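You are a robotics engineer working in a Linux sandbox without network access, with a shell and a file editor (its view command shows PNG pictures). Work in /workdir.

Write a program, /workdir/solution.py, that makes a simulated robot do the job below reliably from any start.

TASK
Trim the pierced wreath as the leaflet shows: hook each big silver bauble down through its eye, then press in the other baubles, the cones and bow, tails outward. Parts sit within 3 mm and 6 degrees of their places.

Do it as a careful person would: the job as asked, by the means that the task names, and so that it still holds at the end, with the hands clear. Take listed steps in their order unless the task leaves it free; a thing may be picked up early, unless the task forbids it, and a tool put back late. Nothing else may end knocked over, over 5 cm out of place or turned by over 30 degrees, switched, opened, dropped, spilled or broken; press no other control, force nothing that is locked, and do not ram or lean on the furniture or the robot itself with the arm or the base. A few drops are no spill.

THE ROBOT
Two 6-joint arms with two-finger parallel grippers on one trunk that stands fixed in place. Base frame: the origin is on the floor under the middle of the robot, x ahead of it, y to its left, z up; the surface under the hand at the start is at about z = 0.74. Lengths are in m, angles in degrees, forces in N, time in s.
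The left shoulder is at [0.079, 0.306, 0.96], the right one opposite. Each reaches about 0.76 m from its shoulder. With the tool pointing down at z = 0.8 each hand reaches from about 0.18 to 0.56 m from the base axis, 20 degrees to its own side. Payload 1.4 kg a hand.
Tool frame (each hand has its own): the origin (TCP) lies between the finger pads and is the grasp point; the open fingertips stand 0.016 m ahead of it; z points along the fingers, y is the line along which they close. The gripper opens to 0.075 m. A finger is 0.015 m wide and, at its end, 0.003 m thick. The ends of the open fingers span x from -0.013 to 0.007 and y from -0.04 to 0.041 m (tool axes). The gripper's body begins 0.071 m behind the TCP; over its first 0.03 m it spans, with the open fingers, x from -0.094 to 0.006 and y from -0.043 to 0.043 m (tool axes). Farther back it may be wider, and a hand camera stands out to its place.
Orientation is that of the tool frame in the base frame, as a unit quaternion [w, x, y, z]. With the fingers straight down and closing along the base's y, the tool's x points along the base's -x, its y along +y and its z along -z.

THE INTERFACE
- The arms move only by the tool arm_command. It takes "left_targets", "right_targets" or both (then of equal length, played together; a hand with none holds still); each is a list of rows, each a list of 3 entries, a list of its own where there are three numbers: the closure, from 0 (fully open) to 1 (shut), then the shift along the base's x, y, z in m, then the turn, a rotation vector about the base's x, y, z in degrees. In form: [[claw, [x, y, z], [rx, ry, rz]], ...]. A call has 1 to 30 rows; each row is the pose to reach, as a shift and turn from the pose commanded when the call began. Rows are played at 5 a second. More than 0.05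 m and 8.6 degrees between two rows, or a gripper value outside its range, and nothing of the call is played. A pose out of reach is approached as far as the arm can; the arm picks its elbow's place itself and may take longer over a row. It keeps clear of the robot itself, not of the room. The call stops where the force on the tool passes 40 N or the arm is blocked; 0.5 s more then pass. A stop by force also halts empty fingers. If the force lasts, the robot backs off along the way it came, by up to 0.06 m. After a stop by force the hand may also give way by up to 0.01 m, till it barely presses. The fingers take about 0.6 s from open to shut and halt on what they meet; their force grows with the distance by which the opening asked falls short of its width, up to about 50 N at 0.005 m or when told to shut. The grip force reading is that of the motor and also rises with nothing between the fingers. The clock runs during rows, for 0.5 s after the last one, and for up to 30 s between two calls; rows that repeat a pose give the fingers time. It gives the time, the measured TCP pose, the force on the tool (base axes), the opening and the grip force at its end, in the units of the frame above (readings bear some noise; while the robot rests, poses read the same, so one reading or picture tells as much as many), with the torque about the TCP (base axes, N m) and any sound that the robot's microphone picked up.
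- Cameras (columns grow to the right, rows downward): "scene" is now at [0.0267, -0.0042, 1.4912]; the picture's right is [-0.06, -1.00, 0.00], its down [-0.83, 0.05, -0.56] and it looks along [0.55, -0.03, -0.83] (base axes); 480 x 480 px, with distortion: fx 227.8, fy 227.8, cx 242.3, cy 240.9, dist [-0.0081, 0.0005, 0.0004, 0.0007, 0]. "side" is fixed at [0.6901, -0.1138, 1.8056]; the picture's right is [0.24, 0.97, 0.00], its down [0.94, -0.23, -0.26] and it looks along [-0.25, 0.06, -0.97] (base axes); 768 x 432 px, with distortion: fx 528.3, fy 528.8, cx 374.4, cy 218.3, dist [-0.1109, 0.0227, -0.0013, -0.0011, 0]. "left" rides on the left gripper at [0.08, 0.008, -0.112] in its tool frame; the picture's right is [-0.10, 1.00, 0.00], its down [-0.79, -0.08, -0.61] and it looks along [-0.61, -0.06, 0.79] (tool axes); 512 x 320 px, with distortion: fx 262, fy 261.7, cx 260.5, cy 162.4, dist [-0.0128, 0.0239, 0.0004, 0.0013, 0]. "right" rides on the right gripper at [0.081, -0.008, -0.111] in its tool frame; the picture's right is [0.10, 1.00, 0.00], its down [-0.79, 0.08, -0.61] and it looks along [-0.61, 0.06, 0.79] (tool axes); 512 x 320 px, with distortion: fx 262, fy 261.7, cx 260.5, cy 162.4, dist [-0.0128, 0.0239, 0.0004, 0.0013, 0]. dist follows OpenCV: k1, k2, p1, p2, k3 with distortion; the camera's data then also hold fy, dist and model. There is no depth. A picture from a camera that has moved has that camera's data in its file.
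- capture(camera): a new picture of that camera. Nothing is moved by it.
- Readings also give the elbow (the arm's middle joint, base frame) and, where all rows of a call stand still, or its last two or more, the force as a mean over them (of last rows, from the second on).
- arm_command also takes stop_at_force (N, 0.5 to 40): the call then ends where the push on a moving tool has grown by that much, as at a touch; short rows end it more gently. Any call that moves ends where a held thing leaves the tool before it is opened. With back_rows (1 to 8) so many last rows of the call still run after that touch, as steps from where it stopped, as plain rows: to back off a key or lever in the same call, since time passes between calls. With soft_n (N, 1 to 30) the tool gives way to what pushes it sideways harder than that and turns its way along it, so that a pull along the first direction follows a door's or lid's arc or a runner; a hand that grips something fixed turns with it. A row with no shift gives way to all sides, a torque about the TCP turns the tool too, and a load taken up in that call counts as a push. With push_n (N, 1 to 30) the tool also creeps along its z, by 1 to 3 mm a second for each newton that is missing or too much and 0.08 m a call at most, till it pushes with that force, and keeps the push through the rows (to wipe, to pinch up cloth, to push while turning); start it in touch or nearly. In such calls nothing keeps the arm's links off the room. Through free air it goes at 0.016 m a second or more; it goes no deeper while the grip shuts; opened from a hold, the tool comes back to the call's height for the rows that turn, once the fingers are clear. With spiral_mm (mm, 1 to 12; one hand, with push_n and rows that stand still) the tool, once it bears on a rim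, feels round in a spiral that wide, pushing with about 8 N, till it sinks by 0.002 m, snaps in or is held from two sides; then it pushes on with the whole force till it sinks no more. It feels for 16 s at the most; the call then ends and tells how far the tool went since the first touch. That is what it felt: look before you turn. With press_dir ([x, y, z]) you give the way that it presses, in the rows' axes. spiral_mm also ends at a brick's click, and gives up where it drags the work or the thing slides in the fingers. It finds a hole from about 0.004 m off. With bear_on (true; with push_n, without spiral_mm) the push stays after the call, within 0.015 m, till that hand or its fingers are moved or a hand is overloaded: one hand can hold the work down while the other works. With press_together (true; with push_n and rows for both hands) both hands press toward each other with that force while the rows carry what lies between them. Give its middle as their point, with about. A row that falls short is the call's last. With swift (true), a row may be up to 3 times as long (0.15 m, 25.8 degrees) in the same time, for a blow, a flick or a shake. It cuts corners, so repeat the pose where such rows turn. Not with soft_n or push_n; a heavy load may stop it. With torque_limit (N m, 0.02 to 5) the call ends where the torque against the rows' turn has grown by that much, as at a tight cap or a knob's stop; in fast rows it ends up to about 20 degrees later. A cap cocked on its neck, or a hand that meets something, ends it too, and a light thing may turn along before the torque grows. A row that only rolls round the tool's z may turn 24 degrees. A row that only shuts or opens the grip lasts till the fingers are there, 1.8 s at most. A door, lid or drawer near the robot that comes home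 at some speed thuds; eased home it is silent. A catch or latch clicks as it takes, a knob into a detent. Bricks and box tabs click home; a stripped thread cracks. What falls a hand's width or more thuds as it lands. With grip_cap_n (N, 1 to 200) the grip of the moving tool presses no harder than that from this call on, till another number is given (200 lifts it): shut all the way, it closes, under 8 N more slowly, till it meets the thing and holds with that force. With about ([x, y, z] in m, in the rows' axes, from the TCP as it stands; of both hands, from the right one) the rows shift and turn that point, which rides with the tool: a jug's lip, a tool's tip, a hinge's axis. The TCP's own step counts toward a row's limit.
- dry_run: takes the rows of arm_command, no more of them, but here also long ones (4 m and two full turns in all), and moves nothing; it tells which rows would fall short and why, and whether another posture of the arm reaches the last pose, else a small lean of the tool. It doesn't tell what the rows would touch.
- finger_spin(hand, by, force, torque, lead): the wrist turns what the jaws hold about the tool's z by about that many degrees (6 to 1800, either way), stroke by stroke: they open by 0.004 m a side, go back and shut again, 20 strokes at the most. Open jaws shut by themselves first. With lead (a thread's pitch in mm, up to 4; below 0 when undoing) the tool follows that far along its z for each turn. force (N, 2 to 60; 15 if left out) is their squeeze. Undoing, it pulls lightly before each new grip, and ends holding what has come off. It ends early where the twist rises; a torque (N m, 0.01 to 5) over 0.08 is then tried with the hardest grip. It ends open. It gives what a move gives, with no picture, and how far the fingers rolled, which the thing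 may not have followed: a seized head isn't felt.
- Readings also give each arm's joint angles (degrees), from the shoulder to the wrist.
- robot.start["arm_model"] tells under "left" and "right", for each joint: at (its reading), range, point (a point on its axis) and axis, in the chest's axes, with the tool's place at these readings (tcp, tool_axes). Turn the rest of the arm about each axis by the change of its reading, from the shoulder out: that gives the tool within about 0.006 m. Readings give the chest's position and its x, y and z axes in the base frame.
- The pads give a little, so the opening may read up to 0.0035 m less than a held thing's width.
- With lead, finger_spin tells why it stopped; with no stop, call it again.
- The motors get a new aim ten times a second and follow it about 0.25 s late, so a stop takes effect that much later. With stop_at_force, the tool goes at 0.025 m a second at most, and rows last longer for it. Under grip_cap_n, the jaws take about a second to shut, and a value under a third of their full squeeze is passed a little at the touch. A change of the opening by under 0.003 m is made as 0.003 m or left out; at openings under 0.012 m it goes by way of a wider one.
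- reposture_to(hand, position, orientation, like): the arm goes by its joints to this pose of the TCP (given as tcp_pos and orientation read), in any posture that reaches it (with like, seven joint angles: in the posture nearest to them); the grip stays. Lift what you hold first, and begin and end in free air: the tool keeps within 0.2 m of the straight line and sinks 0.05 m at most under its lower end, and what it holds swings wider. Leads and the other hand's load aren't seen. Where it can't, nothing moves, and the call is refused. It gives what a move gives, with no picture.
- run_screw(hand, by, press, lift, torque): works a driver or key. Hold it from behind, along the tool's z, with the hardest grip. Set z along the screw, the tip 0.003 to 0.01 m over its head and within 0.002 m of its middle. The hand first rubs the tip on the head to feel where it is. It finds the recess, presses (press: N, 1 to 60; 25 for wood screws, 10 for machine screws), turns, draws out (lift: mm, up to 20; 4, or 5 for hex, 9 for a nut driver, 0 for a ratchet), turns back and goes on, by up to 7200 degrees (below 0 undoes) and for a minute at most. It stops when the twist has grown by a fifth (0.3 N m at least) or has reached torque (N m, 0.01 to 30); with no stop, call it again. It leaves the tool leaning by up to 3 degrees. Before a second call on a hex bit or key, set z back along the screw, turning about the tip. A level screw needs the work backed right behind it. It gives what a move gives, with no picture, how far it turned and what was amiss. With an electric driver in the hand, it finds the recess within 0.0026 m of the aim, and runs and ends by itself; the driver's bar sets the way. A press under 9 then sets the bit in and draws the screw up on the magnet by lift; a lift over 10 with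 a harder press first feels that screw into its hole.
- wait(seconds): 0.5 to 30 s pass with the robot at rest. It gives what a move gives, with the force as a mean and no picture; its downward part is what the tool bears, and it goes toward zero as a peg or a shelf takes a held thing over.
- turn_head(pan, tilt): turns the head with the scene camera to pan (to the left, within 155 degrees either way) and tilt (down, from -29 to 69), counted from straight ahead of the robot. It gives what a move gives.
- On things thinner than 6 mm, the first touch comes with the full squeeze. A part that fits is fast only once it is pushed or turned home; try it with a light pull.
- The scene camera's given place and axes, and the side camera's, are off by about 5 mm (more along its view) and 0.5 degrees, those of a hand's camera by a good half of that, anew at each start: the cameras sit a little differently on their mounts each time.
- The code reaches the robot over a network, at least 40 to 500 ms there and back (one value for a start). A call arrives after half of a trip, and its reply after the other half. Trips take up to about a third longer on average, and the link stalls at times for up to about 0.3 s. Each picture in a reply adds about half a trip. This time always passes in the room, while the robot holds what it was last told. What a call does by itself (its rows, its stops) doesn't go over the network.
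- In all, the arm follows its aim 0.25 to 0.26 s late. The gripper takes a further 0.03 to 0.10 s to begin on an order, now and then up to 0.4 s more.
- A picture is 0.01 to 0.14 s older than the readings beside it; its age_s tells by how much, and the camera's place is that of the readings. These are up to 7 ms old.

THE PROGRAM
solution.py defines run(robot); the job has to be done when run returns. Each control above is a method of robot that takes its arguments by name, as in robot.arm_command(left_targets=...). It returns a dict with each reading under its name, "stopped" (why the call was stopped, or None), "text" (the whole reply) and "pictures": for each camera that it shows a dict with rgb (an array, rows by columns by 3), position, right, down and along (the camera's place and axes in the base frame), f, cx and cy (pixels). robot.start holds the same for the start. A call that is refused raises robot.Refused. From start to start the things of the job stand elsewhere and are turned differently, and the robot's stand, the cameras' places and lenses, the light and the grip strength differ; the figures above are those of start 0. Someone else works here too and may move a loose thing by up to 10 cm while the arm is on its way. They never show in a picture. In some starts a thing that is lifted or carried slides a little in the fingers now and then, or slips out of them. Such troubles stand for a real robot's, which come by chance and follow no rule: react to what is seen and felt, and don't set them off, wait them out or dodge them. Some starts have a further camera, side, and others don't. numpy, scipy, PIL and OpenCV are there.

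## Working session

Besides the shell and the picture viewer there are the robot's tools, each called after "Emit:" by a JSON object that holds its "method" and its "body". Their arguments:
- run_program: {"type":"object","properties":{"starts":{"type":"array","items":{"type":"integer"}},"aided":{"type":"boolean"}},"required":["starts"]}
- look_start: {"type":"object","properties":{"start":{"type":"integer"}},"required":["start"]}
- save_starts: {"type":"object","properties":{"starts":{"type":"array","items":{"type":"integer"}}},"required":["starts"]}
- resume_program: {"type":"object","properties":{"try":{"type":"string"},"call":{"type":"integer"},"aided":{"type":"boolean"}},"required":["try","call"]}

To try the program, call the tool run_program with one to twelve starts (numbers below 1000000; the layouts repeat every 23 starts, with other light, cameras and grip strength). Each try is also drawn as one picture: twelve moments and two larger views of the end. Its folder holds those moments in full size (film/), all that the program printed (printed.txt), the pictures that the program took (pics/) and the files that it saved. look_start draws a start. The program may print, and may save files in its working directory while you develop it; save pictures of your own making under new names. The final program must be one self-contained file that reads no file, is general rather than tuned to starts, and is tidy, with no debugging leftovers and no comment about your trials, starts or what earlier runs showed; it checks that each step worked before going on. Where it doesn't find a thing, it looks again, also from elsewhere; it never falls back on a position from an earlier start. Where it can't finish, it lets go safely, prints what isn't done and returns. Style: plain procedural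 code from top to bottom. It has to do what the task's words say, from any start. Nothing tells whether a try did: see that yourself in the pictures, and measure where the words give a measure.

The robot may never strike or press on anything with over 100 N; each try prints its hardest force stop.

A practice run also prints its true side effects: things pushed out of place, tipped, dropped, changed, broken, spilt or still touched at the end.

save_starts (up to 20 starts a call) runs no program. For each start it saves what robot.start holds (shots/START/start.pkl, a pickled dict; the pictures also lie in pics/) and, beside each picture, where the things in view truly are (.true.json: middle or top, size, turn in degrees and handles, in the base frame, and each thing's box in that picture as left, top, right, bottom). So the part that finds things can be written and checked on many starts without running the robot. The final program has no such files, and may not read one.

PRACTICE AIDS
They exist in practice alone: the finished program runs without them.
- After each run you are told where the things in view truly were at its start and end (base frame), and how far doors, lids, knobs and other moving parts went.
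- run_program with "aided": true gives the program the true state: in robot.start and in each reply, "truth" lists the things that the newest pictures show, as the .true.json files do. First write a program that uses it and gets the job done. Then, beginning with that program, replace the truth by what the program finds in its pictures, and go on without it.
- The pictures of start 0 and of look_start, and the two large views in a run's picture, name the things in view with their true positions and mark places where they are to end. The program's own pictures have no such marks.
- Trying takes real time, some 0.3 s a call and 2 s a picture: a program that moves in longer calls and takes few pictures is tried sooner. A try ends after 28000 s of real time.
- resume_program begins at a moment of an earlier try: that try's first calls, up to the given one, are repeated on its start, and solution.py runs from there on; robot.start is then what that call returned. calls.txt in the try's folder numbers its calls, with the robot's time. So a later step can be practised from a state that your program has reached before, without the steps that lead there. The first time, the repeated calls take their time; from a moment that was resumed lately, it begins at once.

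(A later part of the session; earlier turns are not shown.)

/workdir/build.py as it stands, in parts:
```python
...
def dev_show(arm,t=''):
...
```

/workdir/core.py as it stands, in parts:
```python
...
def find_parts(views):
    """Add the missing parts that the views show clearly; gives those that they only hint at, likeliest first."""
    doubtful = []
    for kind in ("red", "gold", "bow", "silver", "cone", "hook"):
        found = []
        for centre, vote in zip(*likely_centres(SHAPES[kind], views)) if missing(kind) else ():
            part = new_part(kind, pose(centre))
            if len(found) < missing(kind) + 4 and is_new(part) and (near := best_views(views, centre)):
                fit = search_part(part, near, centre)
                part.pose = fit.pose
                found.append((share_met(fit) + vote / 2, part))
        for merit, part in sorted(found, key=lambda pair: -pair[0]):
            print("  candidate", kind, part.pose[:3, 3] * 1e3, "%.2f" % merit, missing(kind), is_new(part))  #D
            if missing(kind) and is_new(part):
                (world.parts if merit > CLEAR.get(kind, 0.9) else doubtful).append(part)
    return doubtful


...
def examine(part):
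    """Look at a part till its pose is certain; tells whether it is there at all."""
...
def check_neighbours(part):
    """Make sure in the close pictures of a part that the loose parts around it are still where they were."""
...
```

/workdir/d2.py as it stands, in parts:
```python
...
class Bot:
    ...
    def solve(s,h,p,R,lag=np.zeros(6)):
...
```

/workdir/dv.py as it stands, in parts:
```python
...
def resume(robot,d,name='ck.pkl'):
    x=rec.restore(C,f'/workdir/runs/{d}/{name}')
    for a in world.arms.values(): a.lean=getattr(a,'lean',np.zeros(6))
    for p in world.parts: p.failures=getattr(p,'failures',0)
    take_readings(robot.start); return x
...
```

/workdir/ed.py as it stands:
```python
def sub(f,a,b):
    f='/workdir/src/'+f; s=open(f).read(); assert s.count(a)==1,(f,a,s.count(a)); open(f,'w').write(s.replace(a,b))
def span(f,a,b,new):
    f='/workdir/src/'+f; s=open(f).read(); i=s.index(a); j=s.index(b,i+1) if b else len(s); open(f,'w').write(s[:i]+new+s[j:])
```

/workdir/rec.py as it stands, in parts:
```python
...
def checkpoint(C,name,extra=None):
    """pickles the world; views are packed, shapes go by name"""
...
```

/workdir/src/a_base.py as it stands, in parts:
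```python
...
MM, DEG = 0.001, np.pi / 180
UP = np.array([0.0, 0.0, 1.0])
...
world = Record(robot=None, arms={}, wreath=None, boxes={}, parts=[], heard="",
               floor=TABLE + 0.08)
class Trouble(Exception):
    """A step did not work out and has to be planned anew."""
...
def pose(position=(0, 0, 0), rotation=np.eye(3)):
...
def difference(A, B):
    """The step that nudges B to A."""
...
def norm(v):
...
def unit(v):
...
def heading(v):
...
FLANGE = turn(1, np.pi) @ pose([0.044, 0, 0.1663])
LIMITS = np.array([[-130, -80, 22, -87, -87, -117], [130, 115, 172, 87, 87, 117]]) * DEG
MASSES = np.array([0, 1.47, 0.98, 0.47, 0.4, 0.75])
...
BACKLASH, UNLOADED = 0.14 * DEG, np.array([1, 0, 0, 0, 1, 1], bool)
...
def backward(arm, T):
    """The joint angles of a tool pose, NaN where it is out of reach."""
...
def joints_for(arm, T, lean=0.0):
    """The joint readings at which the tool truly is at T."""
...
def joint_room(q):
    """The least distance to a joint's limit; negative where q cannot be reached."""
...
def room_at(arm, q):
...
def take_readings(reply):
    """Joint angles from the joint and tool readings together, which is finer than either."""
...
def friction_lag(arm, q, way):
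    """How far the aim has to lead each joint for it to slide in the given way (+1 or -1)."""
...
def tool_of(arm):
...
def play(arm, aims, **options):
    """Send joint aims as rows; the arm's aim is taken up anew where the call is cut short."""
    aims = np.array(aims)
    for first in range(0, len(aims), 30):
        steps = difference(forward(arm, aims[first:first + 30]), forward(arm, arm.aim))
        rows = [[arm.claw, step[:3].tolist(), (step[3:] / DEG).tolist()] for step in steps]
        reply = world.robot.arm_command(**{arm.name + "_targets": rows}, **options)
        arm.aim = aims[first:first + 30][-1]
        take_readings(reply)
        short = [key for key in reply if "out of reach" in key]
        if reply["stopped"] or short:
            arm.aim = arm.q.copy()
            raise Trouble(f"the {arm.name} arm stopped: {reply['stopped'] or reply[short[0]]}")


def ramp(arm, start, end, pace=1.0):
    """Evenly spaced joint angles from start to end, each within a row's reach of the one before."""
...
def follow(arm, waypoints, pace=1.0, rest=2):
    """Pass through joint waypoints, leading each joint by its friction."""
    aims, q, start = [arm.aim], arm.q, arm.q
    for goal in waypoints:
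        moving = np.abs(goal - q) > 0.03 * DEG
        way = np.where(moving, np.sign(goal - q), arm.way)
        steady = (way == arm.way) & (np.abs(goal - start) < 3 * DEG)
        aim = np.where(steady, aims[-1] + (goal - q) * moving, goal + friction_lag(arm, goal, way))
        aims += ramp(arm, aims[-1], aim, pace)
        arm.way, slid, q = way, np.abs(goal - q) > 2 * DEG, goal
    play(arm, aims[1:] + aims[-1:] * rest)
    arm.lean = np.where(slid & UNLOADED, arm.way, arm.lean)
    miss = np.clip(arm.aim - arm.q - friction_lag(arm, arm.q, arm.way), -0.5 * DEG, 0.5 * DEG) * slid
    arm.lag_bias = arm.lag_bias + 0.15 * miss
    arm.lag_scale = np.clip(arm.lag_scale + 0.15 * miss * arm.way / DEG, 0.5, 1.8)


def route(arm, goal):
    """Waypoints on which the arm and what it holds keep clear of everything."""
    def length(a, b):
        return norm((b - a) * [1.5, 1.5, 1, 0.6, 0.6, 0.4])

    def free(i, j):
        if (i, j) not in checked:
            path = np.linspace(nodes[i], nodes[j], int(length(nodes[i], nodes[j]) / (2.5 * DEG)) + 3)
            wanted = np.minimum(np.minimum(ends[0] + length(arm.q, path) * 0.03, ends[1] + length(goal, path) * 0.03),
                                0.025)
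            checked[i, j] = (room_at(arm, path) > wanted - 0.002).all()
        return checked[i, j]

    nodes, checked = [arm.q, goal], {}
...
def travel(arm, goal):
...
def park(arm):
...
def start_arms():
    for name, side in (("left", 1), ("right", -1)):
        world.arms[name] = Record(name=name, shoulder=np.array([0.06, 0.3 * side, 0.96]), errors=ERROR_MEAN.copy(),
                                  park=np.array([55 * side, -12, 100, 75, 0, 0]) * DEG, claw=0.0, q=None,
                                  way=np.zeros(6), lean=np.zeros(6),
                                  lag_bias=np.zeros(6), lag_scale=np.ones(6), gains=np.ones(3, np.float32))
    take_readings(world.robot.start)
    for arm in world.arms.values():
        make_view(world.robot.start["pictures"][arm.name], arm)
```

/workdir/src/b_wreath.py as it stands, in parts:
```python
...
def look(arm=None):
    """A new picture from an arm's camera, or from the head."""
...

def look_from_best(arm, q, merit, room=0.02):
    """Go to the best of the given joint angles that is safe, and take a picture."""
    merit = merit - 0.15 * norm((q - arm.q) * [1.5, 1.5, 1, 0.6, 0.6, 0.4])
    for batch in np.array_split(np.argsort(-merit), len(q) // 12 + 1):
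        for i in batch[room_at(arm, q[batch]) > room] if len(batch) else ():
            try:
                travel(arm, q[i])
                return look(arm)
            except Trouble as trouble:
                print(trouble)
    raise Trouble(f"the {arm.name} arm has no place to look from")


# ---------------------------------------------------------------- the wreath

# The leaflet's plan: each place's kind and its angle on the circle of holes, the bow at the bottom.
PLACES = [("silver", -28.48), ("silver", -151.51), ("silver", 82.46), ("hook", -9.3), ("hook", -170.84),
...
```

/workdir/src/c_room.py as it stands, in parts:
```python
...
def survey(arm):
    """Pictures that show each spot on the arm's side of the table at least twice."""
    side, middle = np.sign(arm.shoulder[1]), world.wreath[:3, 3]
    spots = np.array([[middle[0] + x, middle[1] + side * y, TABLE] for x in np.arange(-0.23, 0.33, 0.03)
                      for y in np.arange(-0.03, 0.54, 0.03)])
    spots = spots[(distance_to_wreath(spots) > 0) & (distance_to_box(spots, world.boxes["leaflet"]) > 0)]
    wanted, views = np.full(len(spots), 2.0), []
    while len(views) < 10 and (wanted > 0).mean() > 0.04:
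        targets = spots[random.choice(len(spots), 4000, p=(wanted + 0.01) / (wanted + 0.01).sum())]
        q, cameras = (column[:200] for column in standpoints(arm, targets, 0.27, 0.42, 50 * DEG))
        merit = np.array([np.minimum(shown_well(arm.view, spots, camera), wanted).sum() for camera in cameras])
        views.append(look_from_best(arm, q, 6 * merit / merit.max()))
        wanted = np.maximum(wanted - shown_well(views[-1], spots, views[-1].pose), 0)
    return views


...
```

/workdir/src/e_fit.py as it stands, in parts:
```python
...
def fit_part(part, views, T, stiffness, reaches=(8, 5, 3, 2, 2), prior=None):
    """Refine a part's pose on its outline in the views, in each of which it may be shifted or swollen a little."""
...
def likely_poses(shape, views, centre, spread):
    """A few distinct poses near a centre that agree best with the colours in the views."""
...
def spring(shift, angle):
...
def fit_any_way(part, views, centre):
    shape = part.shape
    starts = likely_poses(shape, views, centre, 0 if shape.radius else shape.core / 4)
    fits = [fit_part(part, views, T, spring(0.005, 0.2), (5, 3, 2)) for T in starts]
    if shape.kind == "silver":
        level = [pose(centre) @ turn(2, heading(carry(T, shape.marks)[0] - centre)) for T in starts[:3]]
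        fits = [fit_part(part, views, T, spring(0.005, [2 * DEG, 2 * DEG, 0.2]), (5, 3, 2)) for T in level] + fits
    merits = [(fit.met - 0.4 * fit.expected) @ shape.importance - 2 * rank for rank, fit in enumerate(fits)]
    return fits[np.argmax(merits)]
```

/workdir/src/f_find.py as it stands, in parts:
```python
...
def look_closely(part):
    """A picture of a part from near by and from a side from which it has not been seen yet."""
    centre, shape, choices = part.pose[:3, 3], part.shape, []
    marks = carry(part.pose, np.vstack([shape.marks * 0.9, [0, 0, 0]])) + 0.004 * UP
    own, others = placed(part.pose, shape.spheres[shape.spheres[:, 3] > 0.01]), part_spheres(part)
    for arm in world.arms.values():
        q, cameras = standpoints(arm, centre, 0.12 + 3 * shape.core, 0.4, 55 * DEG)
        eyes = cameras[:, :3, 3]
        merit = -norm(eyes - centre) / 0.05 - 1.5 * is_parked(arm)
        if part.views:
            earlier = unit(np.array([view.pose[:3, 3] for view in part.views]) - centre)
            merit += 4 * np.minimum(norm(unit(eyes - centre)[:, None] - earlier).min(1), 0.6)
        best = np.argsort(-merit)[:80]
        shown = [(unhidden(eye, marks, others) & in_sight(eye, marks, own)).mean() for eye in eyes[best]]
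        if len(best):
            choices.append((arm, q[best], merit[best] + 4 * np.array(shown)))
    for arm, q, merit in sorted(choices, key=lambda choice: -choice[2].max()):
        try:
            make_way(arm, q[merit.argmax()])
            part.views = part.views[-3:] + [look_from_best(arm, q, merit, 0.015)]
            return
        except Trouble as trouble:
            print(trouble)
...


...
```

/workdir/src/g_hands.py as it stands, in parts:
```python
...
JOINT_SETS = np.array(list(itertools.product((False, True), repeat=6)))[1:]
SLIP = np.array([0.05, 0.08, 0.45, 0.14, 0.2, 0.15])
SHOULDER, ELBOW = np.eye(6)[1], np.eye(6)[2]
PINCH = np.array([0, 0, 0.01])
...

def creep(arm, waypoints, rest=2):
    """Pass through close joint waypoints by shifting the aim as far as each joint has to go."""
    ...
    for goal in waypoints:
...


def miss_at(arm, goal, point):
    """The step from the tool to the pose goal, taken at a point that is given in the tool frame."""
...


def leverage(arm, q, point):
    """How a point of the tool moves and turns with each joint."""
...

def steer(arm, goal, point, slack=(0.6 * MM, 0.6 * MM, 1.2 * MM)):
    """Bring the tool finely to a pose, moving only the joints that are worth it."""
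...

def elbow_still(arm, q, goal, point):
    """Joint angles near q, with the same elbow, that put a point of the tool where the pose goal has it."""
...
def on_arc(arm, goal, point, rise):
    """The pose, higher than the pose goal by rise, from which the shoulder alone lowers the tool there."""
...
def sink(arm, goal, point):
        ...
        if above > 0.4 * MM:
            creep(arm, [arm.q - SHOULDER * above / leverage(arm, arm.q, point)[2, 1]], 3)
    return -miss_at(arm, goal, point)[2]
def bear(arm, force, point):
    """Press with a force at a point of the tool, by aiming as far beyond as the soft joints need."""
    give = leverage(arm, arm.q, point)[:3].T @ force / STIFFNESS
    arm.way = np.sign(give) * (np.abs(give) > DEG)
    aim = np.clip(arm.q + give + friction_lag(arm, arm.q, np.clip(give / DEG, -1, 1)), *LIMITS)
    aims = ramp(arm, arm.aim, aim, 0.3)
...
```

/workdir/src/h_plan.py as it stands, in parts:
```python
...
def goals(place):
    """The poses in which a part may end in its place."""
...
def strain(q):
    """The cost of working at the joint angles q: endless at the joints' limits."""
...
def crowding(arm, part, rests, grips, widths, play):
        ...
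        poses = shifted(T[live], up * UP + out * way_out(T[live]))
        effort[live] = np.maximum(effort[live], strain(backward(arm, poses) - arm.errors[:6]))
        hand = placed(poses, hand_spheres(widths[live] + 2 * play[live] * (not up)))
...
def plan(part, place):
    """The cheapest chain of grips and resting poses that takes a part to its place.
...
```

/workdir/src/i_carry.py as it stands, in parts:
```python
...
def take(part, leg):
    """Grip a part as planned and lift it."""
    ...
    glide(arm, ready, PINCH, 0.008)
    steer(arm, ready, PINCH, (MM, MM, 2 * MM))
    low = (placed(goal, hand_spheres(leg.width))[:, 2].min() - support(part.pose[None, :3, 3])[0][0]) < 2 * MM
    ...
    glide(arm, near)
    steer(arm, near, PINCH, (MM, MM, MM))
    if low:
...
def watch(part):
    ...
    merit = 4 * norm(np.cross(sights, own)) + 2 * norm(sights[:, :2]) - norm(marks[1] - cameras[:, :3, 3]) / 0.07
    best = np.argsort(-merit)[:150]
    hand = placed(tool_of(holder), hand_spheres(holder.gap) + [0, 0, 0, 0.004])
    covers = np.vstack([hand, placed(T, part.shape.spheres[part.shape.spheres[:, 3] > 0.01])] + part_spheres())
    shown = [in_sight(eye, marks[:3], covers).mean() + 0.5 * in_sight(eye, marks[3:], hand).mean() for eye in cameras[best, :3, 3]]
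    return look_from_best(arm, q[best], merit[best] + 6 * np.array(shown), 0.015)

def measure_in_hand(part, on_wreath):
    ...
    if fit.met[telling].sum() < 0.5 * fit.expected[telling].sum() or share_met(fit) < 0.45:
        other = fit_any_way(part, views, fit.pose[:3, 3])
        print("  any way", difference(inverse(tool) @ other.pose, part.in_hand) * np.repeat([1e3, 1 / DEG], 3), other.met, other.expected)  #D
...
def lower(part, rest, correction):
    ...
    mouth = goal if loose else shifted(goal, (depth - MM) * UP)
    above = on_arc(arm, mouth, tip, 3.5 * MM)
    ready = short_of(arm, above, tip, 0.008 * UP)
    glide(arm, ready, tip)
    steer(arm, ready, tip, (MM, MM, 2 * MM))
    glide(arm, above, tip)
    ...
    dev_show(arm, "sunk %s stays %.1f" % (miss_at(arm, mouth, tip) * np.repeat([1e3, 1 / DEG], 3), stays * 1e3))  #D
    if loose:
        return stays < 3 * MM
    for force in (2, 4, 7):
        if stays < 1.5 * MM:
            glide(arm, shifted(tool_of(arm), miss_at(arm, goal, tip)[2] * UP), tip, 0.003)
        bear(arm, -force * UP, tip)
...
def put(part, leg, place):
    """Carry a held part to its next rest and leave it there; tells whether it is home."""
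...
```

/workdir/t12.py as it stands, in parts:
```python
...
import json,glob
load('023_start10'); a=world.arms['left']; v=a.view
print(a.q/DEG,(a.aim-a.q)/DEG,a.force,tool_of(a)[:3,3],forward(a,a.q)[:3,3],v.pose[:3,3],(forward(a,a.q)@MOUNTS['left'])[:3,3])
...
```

```bash
cd /workdir; head -8 runs/025_start10/printed.txt
```

```text
[-0.303 -0.366 -0.201 -3.253  0.132  1.947]
now [75.405 23.313 55.118] [0.455 0.025 0.881] mine [ 0.522 -0.069  0.808] [0.536, -0.084, 0.84]
now [75.405 23.313 55.118] [0.455 0.026 0.881] mine [ 0.522 -0.069  0.808] [0.534, -0.083, 0.836]
now [75.405 23.313 55.118] [0.455 0.026 0.881] mine [ 0.522 -0.069  0.808] [0.532, -0.081, 0.833]
now [75.405 23.313 55.118] [0.455 0.026 0.88 ] mine [ 0.522 -0.069  0.808] [0.53, -0.08, 0.829]
40 [63.492 43.    45.291] [0.445 0.035 0.897] mine [ 0.514 -0.062  0.828] [0.497, -0.051, 0.806]
later [62.808 42.916 45.614] [0.445 0.035 0.902] mine [ 0.515 -0.063  0.835] [0.513, -0.065, 0.835]
32 [70.434 31.303 50.778] [0.453 0.027 0.889] mine [ 0.522 -0.068  0.819] [0.52, -0.07, 0.82]
```

```bash
cd /workdir; python3 - <<'EOF'
from ed import *
sub('a_base.py','[[-130, -80, 22,','[[-130, -80, 29,')
sub('a_base.py','''    aims = np.array(aims)
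''','''    aims = np.clip(aims, LIMITS[0] - 2 * DEG, LIMITS[1] + 2 * DEG)
''')
sub('a_base.py','''    """Waypoints on which the arm and what it holds keep clear of everything."""
''','''    """Waypoints on which the arm and what it holds keep clear of everything."""
    if joint_room(goal) < 0:
        raise Trouble(f"the {arm.name} arm does not reach")

''')
sub('h_plan.py','strain(backward(arm, poses) - arm.errors[:6]))','strain(joints_for(arm, poses)))')
sub('e_fit.py','''    starts = likely_poses(shape, views, centre, 0 if shape.radius else shape.core / 4)
    fits = [fit_part(part, views, T, spring(0.005, 0.2), (5, 3, 2)) for T in starts]
''','''    starts = likely_poses(shape, views, centre, 0 if shape.radius else shape.core / 4)
    fits = [fit_part(part, views, T, spring(0.005, 0.2), (5, 3, 2)) for T in starts]
''')
sub('e_fit.py','''    merits = [(fit.met - 0.4''','''    fits.insert(0, fit_part(part, views, part.pose, spring(0.003, 0.05)))
    merits = [(fit.met - 0.4''')
sub('i_carry.py','''        other = fit_any_way(''','''        part.pose = fit.pose
        other = fit_any_way(''')
EOF
python3 build.py; cat > solution.py <<'EOF'
import sys; sys.path.insert(0,'/workdir')
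from dv import *
def run(robot):
    world.robot=rec.Rec(robot); resume(robot,'023_start10','ck1.pkl')
    try:
      p=[p for p in world.parts if p.place==1][0]; p.pose=goals(1)[0]
      for place in (2,):
        goal=goals(place)[0]
        part=min((p for p in world.parts if p.kind=='silver' and p.place is None),key=lambda p:norm(p.pose[:3,3]-goal[:3,3]))
        print('PLACE',place,goal[:3,3]*1e3,heading(goal[:3,0])/DEG)
        print(examine(part)); check_neighbours(part)
        leg=plan(part,place); take(part,leg); home=put(part,leg,place)
        part.place=place
        examine(part)
        print('result',difference(part.pose,goal)*np.repeat([1e3,1/DEG],3))
      for part in world.parts:
        if part.kind=='hook': examine(part); print(part.pose)
      for a in world.arms.values(): park(a)
      take_readings(world.robot.wait(seconds=.5)); rec.checkpoint(C,'ck%d.pkl'%place); print('calls',world.robot.n,world.robot.clock)
    except Trouble as t:
        print('TROUBLE',t); rec.checkpoint(C,'tr.pkl')
EOF
```

```text
(no output)
```

Emit:
{"method": "resume_program", "body": {"try": "023_start10", "call": 184, "aided": true}}

```text
start 10: the program ran to its end; ended at 443 s after 44 calls; force stops 0; side effects: none; picture: runs/026_start10/film.png
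truly, at the start (base frame, m): pierced wreath middle [0.417, -0.063, 0.756], turned -90.0 degrees; big eyed bauble middle [0.296, 0.26, 0.786], turned -149.0 degrees; big eyed bauble middle [0.371, 0.26, 0.786], turned -149.0 degrees; big eyed bauble middle [0.446, 0.26, 0.786], turned -149.0 degrees; beaded wreath hook middle [0.546, 0.141, 0.744], turned -157.0 degrees; capless red bauble middle [0.33, -0.448, 0.758], turned 75.0 degrees; capless gold bauble middle [0.275, -0.185, 0.758], turned -66.0 degrees; beaded wreath hook middle [0.248, 0.147, 0.744], turned 88.0 degrees; capless red bauble middle [0.342, -0.316, 0.782], turned -90.0 degrees; capless gold bauble middle [0.342, -0.388, 0.782], turned -90.0 degrees; beaded wreath hook middle [0.416, 0.325, 0.744], turned -105.0 degrees; capless red bauble middle [0.404, -0.316, 0.782], turned -90.0 degrees; capless gold bauble middle [0.61, -0.351, 0.758], turned 12.0 degrees; stemmed pine cone middle [0.521, -0.471, 0.753], turned -102.0 degrees; stemmed pine cone middle [0.432, -0.488, 0.753], turned 72.0 degrees; velvet bow middle [0.51, -0.352, 0.77], turned -90.0 degrees
truly, at the end (base frame, m): pierced wreath middle [0.417, -0.063, 0.756], turned -90.0 degrees; big eyed bauble middle [0.372, 0.039, 0.788], turned 109.0 degrees; big eyed bauble middle [0.372, -0.164, 0.788], turned 71.0 degrees; big eyed bauble middle [0.528, -0.069, 0.788], turned -179.0 degrees; beaded wreath hook middle [0.546, 0.141, 0.744], turned -157.0 degrees; capless red bauble middle [0.33, -0.448, 0.758], turned 75.0 degrees; capless gold bauble middle [0.275, -0.185, 0.758], turned -66.0 degrees; beaded wreath hook middle [0.248, 0.147, 0.744], turned 88.0 degrees; capless red bauble middle [0.342, -0.316, 0.782],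 turned -90.0 degrees; capless gold bauble middle [0.342, -0.388, 0.782], turned -90.0 degrees; beaded wreath hook middle [0.416, 0.325, 0.744], turned -105.0 degrees; capless red bauble middle [0.404, -0.316, 0.782], turned -90.0 degrees; capless gold bauble middle [0.61, -0.351, 0.758], turned 12.0 degrees; stemmed pine cone middle [0.521, -0.471, 0.753], turned -102.0 degrees; stemmed pine cone middle [0.432, -0.488, 0.753], turned 72.0 degrees; velvet bow middle [0.51, -0.352, 0.77], turned -90.0 degrees
PLACE 2 [527.79 -80.44 791.41] 91.91366422272539
  examine silver [451.72 250.59 789.84] z [-0.  0.  1.] [126.  14.  21.] [140.  21.  22.] ('TRUE', [0.446, 0.26, 0.786], -149.0, 114)
True
  plan cost 2.32 rounds 1 edges 17855 home True
  before the grip [ 0.43  0.29  0.15  0.24 -0.   -0.19] [69. 15. 10.] [75. 23. 11.]
   at grip [-0.17 -0.41  0.04  0.16  0.1  -0.05] t=397 n=198 tool [449.1  251.2  794.17] F [ 3.3 -1.9 -2.1] gap 65.5 []
   closed on 56.9 t=399 n=199 tool [449.59 251.13 794.88] F [ 3.2 -1.6 -0.3] gap 55.5 []
  register left 0.77 [ 1.83  1.76 -0.37  0.09 -0.06  0.13]
the right arm has no place to look from
  in hand [ 0.18 -0.16 -0.35 -1.1   1.07 -0.16] [40. 15. 23.] [46. 22. 23.] ('TRUE', [0.372, 0.039, 0.788], 109.0, 114)
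   above [-0.03  0.4   0.87 -0.07 -0.08 -0.1 ] t=420 n=213 tool [528.43 -78.52 798.54] F [ 6.2 -4.2 -2.9] gap 55.5 []
   sunk [-2.71  2.94 -2.21  0.43  0.74 -0.14] stays 2.2 t=424 n=216 tool [530.25 -80.3  797.94] F [-6.7  6.   2.4] gap 55.5 []
  left at [ 2.71 -2.94  2.21 -0.43 -0.74  0.14]
  examine silver [527.89 -81.16 791.23] z [-0.06  0.05  1.  ] [128.  22.  39.] [142.  24.  42.] ('TRUE', [0.528, -0.069, 0.788], -179.0, 117)
result [ 0.1  -0.72 -0.18 -3.   -3.55 -2.94]
  examine hook [542.07 152.24 743.29] z [-0.38  0.93 -0.01] [69. 36. 16.] [90. 36. 18.] ('TRUE', [0.546, 0.141, 0.744], -157.0, 90)
[[ 0.93 -0.   -0.38  0.54]
 [ 0.38 -0.    0.93  0.15]
 [-0.   -1.   -0.    0.74]
 [ 0.    0.    0.    1.  ]]
the left arm has no place to look from
the right arm has no place to look from
TROUBLE the hook part cannot be looked at
```

```bash
cd /workdir; head -8 runs/026_start10/printed.txt | cut -c1-200
```

```text
PLACE 2 [527.79 -80.44 791.41] 91.91366422272539
  examine silver [451.72 250.59 789.84] z [-0.  0.  1.] [126.  14.  21.] [140.  21.  22.] ('TRUE', [0.446, 0.26, 0.786], -149.0, 114)
True
  plan cost 2.32 rounds 1 edges 17855 home True
  before the grip [ 0.43  0.29  0.15  0.24 -0.   -0.19] [69. 15. 10.] [75. 23. 11.]
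   at grip [-0.17 -0.41  0.04  0.16  0.1  -0.05] t=397 n=198 tool [449.1  251.2  794.17] F [ 3.3 -1.9 -2.1] gap 65.5 []
   closed on 56.9 t=399 n=199 tool [449.59 251.13 794.88] F [ 3.2 -1.6 -0.3] gap 55.5 []
  register left 0.77 [ 1.83  1.76 -0.37  0.09 -0.06  0.13]
```

```bash
cd /workdir; python3 - <<'EOF'
from ed import *
span('b_wreath.py','def look_from_best','''

# ---------------------------------------------------------------- the wreath''','''def safe_ones(arm, q, merit, count, room=0.015):
    """The indices of about count of the best joint angles at which the arm has room."""
    order, found = np.argsort(-merit), []
    for first in range(0, len(q), 40):
        if len(found) < count:
            batch = order[first:first + 40]
            found += list(batch[room_at(arm, q[batch]) > room])
    return np.array(found, int)


def look_from_best(arm, q, merit, room=0.015):
    """Go to the best of the given joint angles that is safe, and take a picture."""
    merit = merit - 0.15 * norm((q - arm.q) * [1.5, 1.5, 1, 0.6, 0.6, 0.4])
    for i in safe_ones(arm, q, merit, 8, room)[:8]:
        try:
            travel(arm, q[i])
            return look(arm)
        except Trouble as trouble:
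            print(trouble)
    raise Trouble(f"the {arm.name} arm has no place to look from")
''')
sub('c_room.py','6 * merit / merit.max()))','6 * merit / merit.max(), 0.02))')
sub('f_find.py','''        best = np.argsort(-merit)[:80]
''','''        best = safe_ones(arm, q, merit, 60)
''')
sub('f_find.py','look_from_best(arm, q, merit, 0.015)','look_from_best(arm, q, merit)')
sub('i_carry.py','''    best = np.argsort(-merit)[:150]
''','''    best = safe_ones(arm, q, merit, 100)
''')
sub('i_carry.py','6 * np.array(shown), 0.015)','6 * np.array(shown))')
sub('a_base.py','''        arm.aim = aims[first:first + 30][-1]
        take_readings(reply)
''','''        before = arm.aim, arm.q, tool_of(arm)  #D
        arm.aim = aims[first:first + 30][-1]
        take_readings(reply)
        if getattr(world, "verbose", 0): print("      n", world.robot.n, "daim", (arm.aim - before[0]) / DEG, "dq", (arm.q - before[1]) / DEG, "lag", (arm.aim - arm.q) / DEG, "d", (tool_of(arm) - before[2])[:3, 3] * 1e3)  #D
''')
EOF
python3 build.py; sed -i "s/    try:/    world.verbose=1\n    try:/" solution.py
```

```text
(no output)
```

Emit:
{"method": "resume_program", "body": {"try": "023_start10", "call": 184, "aided": true}}

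```text
start 10: the program ran to its end; ended at 491 s after 63 calls; force stops 0; side effects: none; picture: runs/027_start10/film.png
truly, at the start (base frame, m): pierced wreath middle [0.417, -0.063, 0.756], turned -90.0 degrees; big eyed bauble middle [0.296, 0.26, 0.786], turned -149.0 degrees; big eyed bauble middle [0.371, 0.26, 0.786], turned -149.0 degrees; big eyed bauble middle [0.446, 0.26, 0.786], turned -149.0 degrees; beaded wreath hook middle [0.546, 0.141, 0.744], turned -157.0 degrees; capless red bauble middle [0.33, -0.448, 0.758], turned 75.0 degrees; capless gold bauble middle [0.275, -0.185, 0.758], turned -66.0 degrees; beaded wreath hook middle [0.248, 0.147, 0.744], turned 88.0 degrees; capless red bauble middle [0.342, -0.316, 0.782], turned -90.0 degrees; capless gold bauble middle [0.342, -0.388, 0.782], turned -90.0 degrees; beaded wreath hook middle [0.416, 0.325, 0.744], turned -105.0 degrees; capless red bauble middle [0.404, -0.316, 0.782], turned -90.0 degrees; capless gold bauble middle [0.61, -0.351, 0.758], turned 12.0 degrees; stemmed pine cone middle [0.521, -0.471, 0.753], turned -102.0 degrees; stemmed pine cone middle [0.432, -0.488, 0.753], turned 72.0 degrees; velvet bow middle [0.51, -0.352, 0.77], turned -90.0 degrees
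truly, at the end (base frame, m): pierced wreath middle [0.417, -0.062, 0.756], turned -90.0 degrees; big eyed bauble middle [0.372, 0.039, 0.788], turned 109.0 degrees; big eyed bauble middle [0.372, -0.164, 0.788], turned 71.0 degrees; big eyed bauble middle [0.529, -0.069, 0.788], turned 176.0 degrees; beaded wreath hook middle [0.546, 0.141, 0.744], turned -157.0 degrees; capless red bauble middle [0.33, -0.448, 0.758], turned 75.0 degrees; capless gold bauble middle [0.275, -0.185, 0.758], turned -66.0 degrees; beaded wreath hook middle [0.248, 0.147, 0.744], turned 88.0 degrees; capless red bauble middle [0.342, -0.316, 0.782], turned -90.0 degrees; capless gold bauble middle [0.342, -0.388, 0.782], turned -90.0 degrees; beaded wreath hook middle [0.416, 0.325, 0.744], turned -105.0 degrees; capless red bauble middle [0.404, -0.316, 0.782], turned -90.0 degrees; capless gold bauble middle [0.61, -0.351, 0.758], turned 12.0 degrees; stemmed pine cone middle [0.521, -0.471, 0.753], turned -102.0 degrees; stemmed pine cone middle [0.432, -0.488, 0.753], turned 72.0 degrees; velvet bow middle [0.51, -0.352, 0.77], turned -90.0 degrees
.8   0.71  0.61] d [-55.82 -40.7   17.14]
  examine silver [529.47 -80.88 790.89] z [-0.03  0.01  1.  ] [158.  26.  36.] [216.  34.  48.] ('TRUE', [0.529, -0.069, 0.788], 176.0, 116)
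result [ 1.68 -0.44 -0.52 -0.39 -1.49 -8.47]
      n 232 daim [ 15.12   9.52   6.27 -29.09  11.09 -99.37] dq [ 14.57   6.95   6.   -28.66  10.95 -97.92] lag [ 0.4   0.97  1.15 -1.24  0.85 -0.84] d [102.42 169.33 -57.34]
      n 234 daim [ 8.3   0.59 -2.24  8.61 -4.94 80.3 ] dq [ 8.28  0.35 -1.66  8.19 -3.39 78.62] lag [ 0.42  1.21  0.56 -0.81 -0.69  0.84] d [25.25 24.98 -1.4 ]
  examine hook [551.69 171.69 724.07] z [ 0.58  0.56 -0.6 ] [27. 30.  0.] [70. 36.  9.] ('TRUE', [0.546, 0.141, 0.744], -157.0, 90)
      n 236 daim [   2.56    5.88  -15.74    6.73  -35.77 -128.  ] dq [   2.47    5.58  -13.59    6.21  -35.73 -126.48] lag [ 0.51  1.51 -1.59 -0.29 -0.73 -0.68] d [  8.22 -11.32   3.35]
  examine hook [541.18 152.82 743.58] z [-0.39  0.92 -0.  ] [107.  47.  22.] [150.  53.  23.] ('TRUE', [0.546, 0.141, 0.744], -157.0, 90)
[[ 0.92  0.   -0.39  0.54]
 [ 0.39  0.    0.92  0.15]
 [ 0.   -1.   -0.    0.74]
 [ 0.    0.    0.    1.  ]]
      n 238 daim [-17.04 -25.26  43.46  18.99 -10.11  28.69] dq [-16.32 -22.41  41.61  18.02  -9.87  27.44] lag [-0.21 -1.34  0.27  0.68 -0.97  0.58] d [-326.9   -41.04    5.75]
      n 240 daim [  5.09   5.83  -9.77  31.42  32.77 120.16] dq [  4.49   3.38  -8.68  31.28  31.11 120.03] lag [ 0.4   1.11 -0.82  0.83  0.69  0.71] d [ 6.71 57.21 20.9 ]
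  examine hook [263.25 144.61 744.04] z [ 1.   -0.04  0.02] [53. 33. 17.] [75. 33. 18.] ('TRUE', [0.248, 0.147, 0.744], 88.0, 90)
[[-0.04  0.    1.    0.26]
 [-1.   -0.   -0.04  0.14]
 [ 0.   -1.    0.    0.74]
 [ 0.    0.    0.    1.  ]]
      n 242 daim [ 45.69  -8.52  20.33 -47.35 -13.42 -10.9 ] dq [ 45.93  -8.18  19.15 -46.1  -11.83  -9.98] lag [ 0.16  0.77  0.36 -0.43 -0.9  -0.21] d [111.83 189.74 -38.09]
      n 244 daim [-19.47  -3.28  -0.28  -8.11  38.09 -45.35] dq [-19.08  -3.26  -0.6   -7.69  36.21 -44.61] lag [-0.23  0.74  0.69 -0.84  0.98 -0.95] d [10.36  6.31 15.46]
  examine hook [403.97 329.18 744.6 ] z [-0.96  0.27 -0.04] [64. 34. 12.] [90. 34. 14.] ('TRUE', [0.416, 0.325, 0.744], -105.0, 90)
[[ 0.27  0.   -0.96  0.4 ]
 [ 0.96 -0.    0.27  0.33]
 [ 0.   -1.   -0.    0.74]
 [ 0.    0.    0.    1.  ]]
      n 246 daim [ 54.15 -38.27 -24.25  53.08 -30.51 -48.84] dq [ 53.65 -36.74 -23.18  51.71 -28.8  -49.47] lag [ 0.27 -0.79 -0.39  0.53 -0.73 -0.32] d [-194.92  145.55  258.84]
calls 247 491.4
```

```bash
cd /workdir; sed -n '/register/,/result/p' runs/027_start10/printed.txt | cut -c1-200
```

```text
  register left 0.73 [ 1.77  1.01 -0.53  0.05 -0.05  0.1 ]
      n 202 daim [108.87  14.82  28.31 -53.25 -38.85 -89.71] dq [108.33  14.09  27.61 -52.29 -37.36 -88.84] lag [ 0.07  0.57  0.68 -0.6  -1.01 -0.81] d [ 139.24  444.51 -133.67]
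  register right 0.85 [ 0.14 -0.55  0.44 -0.05 -0.04 -0.03]
  in hand [-0.18 -0.32 -0.89 -0.07 -0.01  0.16] [57. 14. 40.] [62. 24. 42.] ('TRUE', [0.372, 0.039, 0.788], 109.0, 114)
      n 204 daim [ 0.84  1.57  1.08 -3.19 -1.69 -1.31] dq [ 0.8   2.04 -0.22 -1.19 -0.72 -0.6 ] lag [ 0.37  0.95 -0.02 -1.13 -0.55 -0.3 ] d [  2.68   2.76 -17.34]
      n 205 daim [ 0.13 -2.76  0.   -0.23  0.    1.14] dq [ 0.06 -0.27  0.32 -1.   -0.11  0.12] lag [ 0.44 -1.54 -0.35 -0.37 -0.44  0.71] d [ 2.37 -1.34  1.33]
      n 206 daim [ 0.1  -0.35  0.    1.49  0.    0.25] dq [ 0.04 -0.07 -0.11  0.37 -0.    0.35] lag [ 0.5  -1.82 -0.24  0.75 -0.44  0.61] d [-0.31  0.6   0.78]
      n 207 daim [ 0.07 -0.24  0.    0.19  0.    0.  ] dq [ 0.1  -0.03  0.01  0.13  0.03  0.01] lag [ 0.46 -2.04 -0.25  0.81 -0.47  0.6 ] d [ 0.23  1.11 -0.04]
      n 208 daim [ 0.   -0.2   0.    0.    0.    0.11] dq [-0.   -0.45  0.1   0.18 -0.02  0.24] lag [ 0.46 -1.79 -0.35  0.63 -0.45  0.47] d [-0.18 -0.09  3.63]
      n 209 daim [-0.82  3.98  0.   -2.15  1.44 -1.54] dq [-0.3   0.99 -0.06 -0.96  0.37 -0.49] lag [-0.06  1.19 -0.29 -0.56  0.62 -0.57] d [ 2.04  0.07 -6.87]
      n 210 daim [-0.14  0.28  0.    0.    0.    0.  ] dq [-0.04  0.05 -0.08 -0.15  0.01 -0.23] lag [-0.16  1.42 -0.21 -0.41  0.61 -0.34] d [ 0.61 -0.73  0.32]
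      n 211 daim [-0.11  0.22  0.    1.48  0.    0.  ] dq [-0.05  0.28 -0.09  0.4   0.23  0.01] lag [-0.22  1.36 -0.12  0.68  0.38 -0.35] d [-1.21  1.1  -2.99]
      n 212 daim [-0.12  0.    0.    0.    0.    1.35] dq [ 0.    0.04  0.13  0.04 -0.05  0.32] lag [-0.34  1.32 -0.25  0.64  0.43  0.68] d [-0.78  0.5  -1.29]
      n 213 daim [-0.13 -2.9   0.    0.    0.    0.  ] dq [-0.   -0.17  0.14 -0.09 -0.    0.18] lag [-0.47 -1.4  -0.39  0.73  0.43  0.5 ] d [-0.3   0.08 -0.29]
      n 214 daim [-0.12 -0.2   0.    0.    0.    0.  ] dq [-0.15  0.04 -0.16  0.37  0.02 -0.01] lag [-0.43 -1.64 -0.22  0.36  0.41  0.51] d [-1.65 -0.79 -0.17]
      n 215 daim [ 0.   -0.15  0.   -1.34  0.   -1.54] dq [-0.    0.04 -0.07 -0.07  0.04 -0.48] lag [-0.43 -1.83 -0.16 -0.91  0.37 -0.55] d [ 0.42 -0.1   0.05]
      n 216 daim [ 0.   -0.16  0.   -0.2   0.    0.  ] dq [-0.02 -0.1   0.11 -0.21 -0.04  0.  ] lag [-0.41 -1.89 -0.26 -0.9   0.42 -0.55] d [ 0.28 -0.5   0.7 ]
      n 217 daim [ 0.   -0.14  0.    0.    0.   -0.27] dq [ 0.02 -0.21  0.11 -0.19 -0.06 -0.37] lag [-0.43 -1.82 -0.37 -0.72  0.47 -0.46] d [ 0.86 -0.43  1.9 ]
   above [-0.08  0.4  -0.72 -0.48  0.18  0.49] t=427 n=217 tool [528.92 -76.91 800.61] F [ 6.3 -4.2 -2.6] gap 55.5 []
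      n 218 daim [0.   3.38 0.   0.   0.   0.  ] dq [-0.03  0.11 -0.04 -0.45  0.01 -0.06] lag [-0.4   1.45 -0.33 -0.27  0.46 -0.39] d [ 1.62 -1.31  1.38]
      n 219 daim [0.   0.57 0.   0.   0.   0.  ] dq [-0.03  0.4  -0.06 -0.36  0.06  0.01] lag [-0.37  1.62 -0.27  0.09  0.4  -0.41] d [ 0.31 -0.59 -3.07]
      n 220 daim [0.   0.27 0.   0.   0.   0.  ] dq [-0.    0.07 -0.13  0.07 -0.   -0.  ] lag [-0.36  1.81 -0.14  0.02  0.4  -0.41] d [ 0.1  -0.09 -0.08]
   sunk [-3.01  3.1  -2.65  0.05  0.95  0.59] stays 2.6 t=431 n=220 tool [530.94 -78.9  798.84] F [-5.8  4.5  3.6] gap 55.5 []
  left at [ 3.01 -3.1   2.65 -0.05 -0.95 -0.59]
      n 221 daim [ 0.53 -1.95 -0.1  -0.01 -0.39  0.37] dq [ 0.13 -0.1   0.11 -0.1  -0.01 -0.  ] lag [ 0.03 -0.04 -0.35  0.1   0.02 -0.03] d [-0.34 -0.27 -0.22]
      n 222 daim [0. 0. 0. 0. 0. 0.] dq [-0.02 -0.06  0.13 -0.08  0.    0.01] lag [ 0.05  0.02 -0.48  0.18  0.02 -0.04] d [-0.05  0.1   0.02]
      n 223 daim [-0.43 -3.92  0.    2.57  0.84  0.98] dq [-0.11 -2.24 -0.02  1.78  0.31  0.6 ] lag [-0.27 -1.66 -0.45  0.98  0.55  0.33] d [-0.32  1.16 19.2 ]
      n 224 daim [-0.48 -2.86  0.    2.18  0.06  0.18] dq [-0.41 -3.12  0.27  1.89  0.17  0.01] lag [-0.33 -1.4  -0.72  1.27  0.44  0.5 ] d [-3.65 -2.41 27.02]
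      n 225 daim [-108.98  -14.72  -28.44   53.32   38.85   91.06] dq [-108.51  -13.51  -26.79   51.73   37.15   89.59] lag [-0.39 -0.83 -1.32  1.14  0.78  0.86] d [-139.44 -445.    128.17]
      n 226 daim [ 17.44  13.11 -13.26  41.15 -30.21 136.47] dq [ 16.72  10.53 -12.88  41.99 -28.67 136.26] lag [ 0.43  1.24 -1.13  0.41 -1.1   0.71] d [-36.9   64.1   15.41]
      n 228 daim [ -4.04 -13.72  19.18 -30.09  22.37 -64.95] dq [ -3.31 -10.89  17.88 -29.41  20.72 -63.28] lag [-0.3  -1.58  0.17 -0.26  0.55 -0.96] d [ 16.12  21.47 -32.13]
  examine silver [530.27 -81.62 790.99] z [-0.01 -0.14  0.99] [117.  18.  16.] [140.  24.  25.] ('TRUE', [0.529, -0.069, 0.788], 176.0, 116)
      n 230 daim [-15.41 -17.76  26.07  -7.35  33.41  62.27] dq [-15.56 -17.74  25.36  -6.81  33.26  60.7 ] lag [-0.15 -1.6   0.89 -0.8   0.71  0.61] d [-55.82 -40.7   17.14]
  examine silver [529.47 -80.88 790.89] z [-0.03  0.01  1.  ] [158.  26.  36.] [216.  34.  48.] ('TRUE', [0.529, -0.069, 0.788], 176.0, 116)
result [ 1.68 -0.44 -0.52 -0.39 -1.49 -8.47]
```

```bash
cd /workdir; python3 - <<'EOF'
from ed import *
span('g_hands.py','def creep','def miss_at','''def creep(arm, waypoints):
    """Pass through close joint waypoints. Moving joints are led by their friction, which is learnt on the spot;
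    the aims of the others are put in the middle of it, so that they do not slip."""
    goal = waypoints[-1]
    moving = np.abs(goal - arm.q) > 0.03 * DEG
    way = (np.sign(goal - arm.q) * moving).astype(int)
    goal, joints = goal + 0.8 * (way - arm.lean) * moving * UNLOADED * BACKLASH, np.arange(6)
    lead = friction_lag(arm, goal, way * [1.1, 1.15, 1, 1, 0.9, 0.9]) + arm.leads[way, joints]
    aims = [arm.aim]
    for q in [*waypoints[:-1], goal]:
        aims += ramp(arm, aims[-1], np.where(moving, q, arm.q) + lead, 0.4)
    play(arm, aims[1:] + aims[-1:] * 3)
    arm.way = way
    arm.leads[way, joints] += np.clip(0.8 * (goal - arm.q), -0.3 * DEG, 0.5 * DEG) * moving


''')
span('g_hands.py','def steer','def elbow_still','''def steer(arm, goal, point, across=0.6 * MM, along=2 * MM):
    """Bring a point of the tool finely to a pose, moving only the joints that are worth it.
    It may miss by so much across and along the arc on which the shoulder moves it."""
    arc = unit(leverage(arm, arm.q, point)[:3, 1])
    weights = np.eye(6) * 2 / DEG
    weights[:3, :3] = 2 * (np.eye(3) / across + np.outer(arc, arc) * (1 / along - 1 / across))
    for _ in range(10):
        miss = weights @ miss_at(arm, goal, point)
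        if norm(miss[:3]) < 2 and norm(miss[3:]) < 3.5:
            return True
        A = weights @ leverage(arm, arm.q, point) * DEG
        parts = A * JOINT_SETS[:, None, :]
        steps = np.linalg.solve(np.swapaxes(parts, 1, 2) @ parts + 2 * np.eye(6), (miss @ parts)[..., None])[..., 0]
        costs = ((steps @ A.T - miss) ** 2).sum(1) + 2 * (steps ** 2).sum(1) + JOINT_SETS @ (SLIP ** 2 * (A ** 2).sum(0))
        creep(arm, [arm.q + steps[costs.argmin()] * DEG])
    return False


''')
sub('g_hands.py','SLIP = np.array([0.05, 0.08, 0.45, 0.14, 0.2, 0.15])','SLIP = np.array([0.06, 0.15, 0.4, 0.14, 0.17, 0.12])')
sub('g_hands.py','leverage(arm, arm.q, point)[2, 1]], 3)','leverage(arm, arm.q, point)[2, 1]])')
sub('g_hands.py','''    arm.way = np.sign(give) * (np.abs(give) > DEG)
''','''    arm.way, arm.leads = np.zeros(6), np.minimum(np.abs(arm.leads), 0.3 * DEG) * np.sign(arm.leads)
''')
span('a_base.py','''        steady = (way == arm.way)''','''        aims += ramp(arm, aims[-1], aim, pace)''','')
sub('a_base.py','''        aims += ramp(arm, aims[-1], aim, pace)''','''        aims += ramp(arm, aims[-1], goal + friction_lag(arm, goal, way), pace)''')
sub('a_base.py','''        moving = np.abs(goal - q) > 0.03 * DEG
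        way = np.where(moving, np.sign(goal - q), arm.way)
''','''        way = np.sign(goal - q) * (np.abs(goal - q) > 0.1 * DEG)
''')
sub('a_base.py','aims, q, start = [arm.aim], arm.q, arm.q','aims, q = [arm.aim], arm.q')
sub('a_base.py','''    arm.lean = np.where(slid & UNLOADED, arm.way, arm.lean)
''','''    arm.lean, arm.leads = np.where(slid & UNLOADED, arm.way, arm.lean), np.zeros((3, 6))
''')
sub('a_base.py','''    arm.lag_bias = arm.lag_bias + 0.15 * miss
    arm.lag_scale = np.clip(arm.lag_scale + 0.15 * miss''','''    arm.lag_bias = arm.lag_bias + 0.1 * miss * ~UNLOADED
    arm.lag_scale = np.clip(arm.lag_scale + 0.1 * miss''')
sub('a_base.py','lean=np.zeros(6),','lean=np.zeros(6), leads=np.zeros((3, 6)),')
sub('i_carry.py','steer(arm, ready, PINCH, (MM, MM, 2 * MM))','steer(arm, ready, PINCH, 1.5 * MM, 5 * MM)')
sub('i_carry.py','steer(arm, near, PINCH, (MM, MM, MM))','steer(arm, near, PINCH, MM, 2 * MM)')
sub('i_carry.py','steer(arm, ready, tip, (MM, MM, 2 * MM))','steer(arm, ready, tip, 1.5 * MM, 4 * MM)')
sub('i_carry.py','above = on_arc(arm, mouth, tip, 3.5 * MM)','above = on_arc(arm, mouth, tip, 4.5 * MM)')
sub('i_carry.py','''    if loose:
        return stays < 3 * MM
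''','''    if loose:
        bear(arm, -3 * UP * (depth > 0), tip)
        dev_show(arm, "bears %s" % (miss_at(arm, goal, tip) * np.repeat([1e3, 1 / DEG], 3)))  #D
        return -miss_at(arm, goal, tip)[2] < 3 * MM
''')
EOF
sed -i "s/a.lean=getattr(a,'lean',np.zeros(6))/a.lean=getattr(a,'lean',np.zeros(6)); a.leads=getattr(a,'leads',np.zeros((3,6))); a.lag_bias=a.lag_bias*~UNLOADED/" dv.py; python3 build.py; sed -n '/^def follow/,/^def route/p' src/a_base.py
```

```text
def follow(arm, waypoints, pace=1.0, rest=2):
    """Pass through joint waypoints, leading each joint by its friction."""
    aims, q = [arm.aim], arm.q
    for goal in waypoints:
        way = np.sign(goal - q) * (np.abs(goal - q) > 0.1 * DEG)
        aims += ramp(arm, aims[-1], goal + friction_lag(arm, goal, way), pace)
        arm.way, slid, q = way, np.abs(goal - q) > 2 * DEG, goal
    play(arm, aims[1:] + aims[-1:] * rest)
    arm.lean, arm.leads = np.where(slid & UNLOADED, arm.way, arm.lean), np.zeros((3, 6))
    miss = np.clip(arm.aim - arm.q - friction_lag(arm, arm.q, arm.way), -0.5 * DEG, 0.5 * DEG) * slid
    arm.lag_bias = arm.lag_bias + 0.1 * miss * ~UNLOADED
    arm.lag_scale = np.clip(arm.lag_scale + 0.1 * miss * arm.way / DEG, 0.5, 1.8)


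def route(arm, goal):
```

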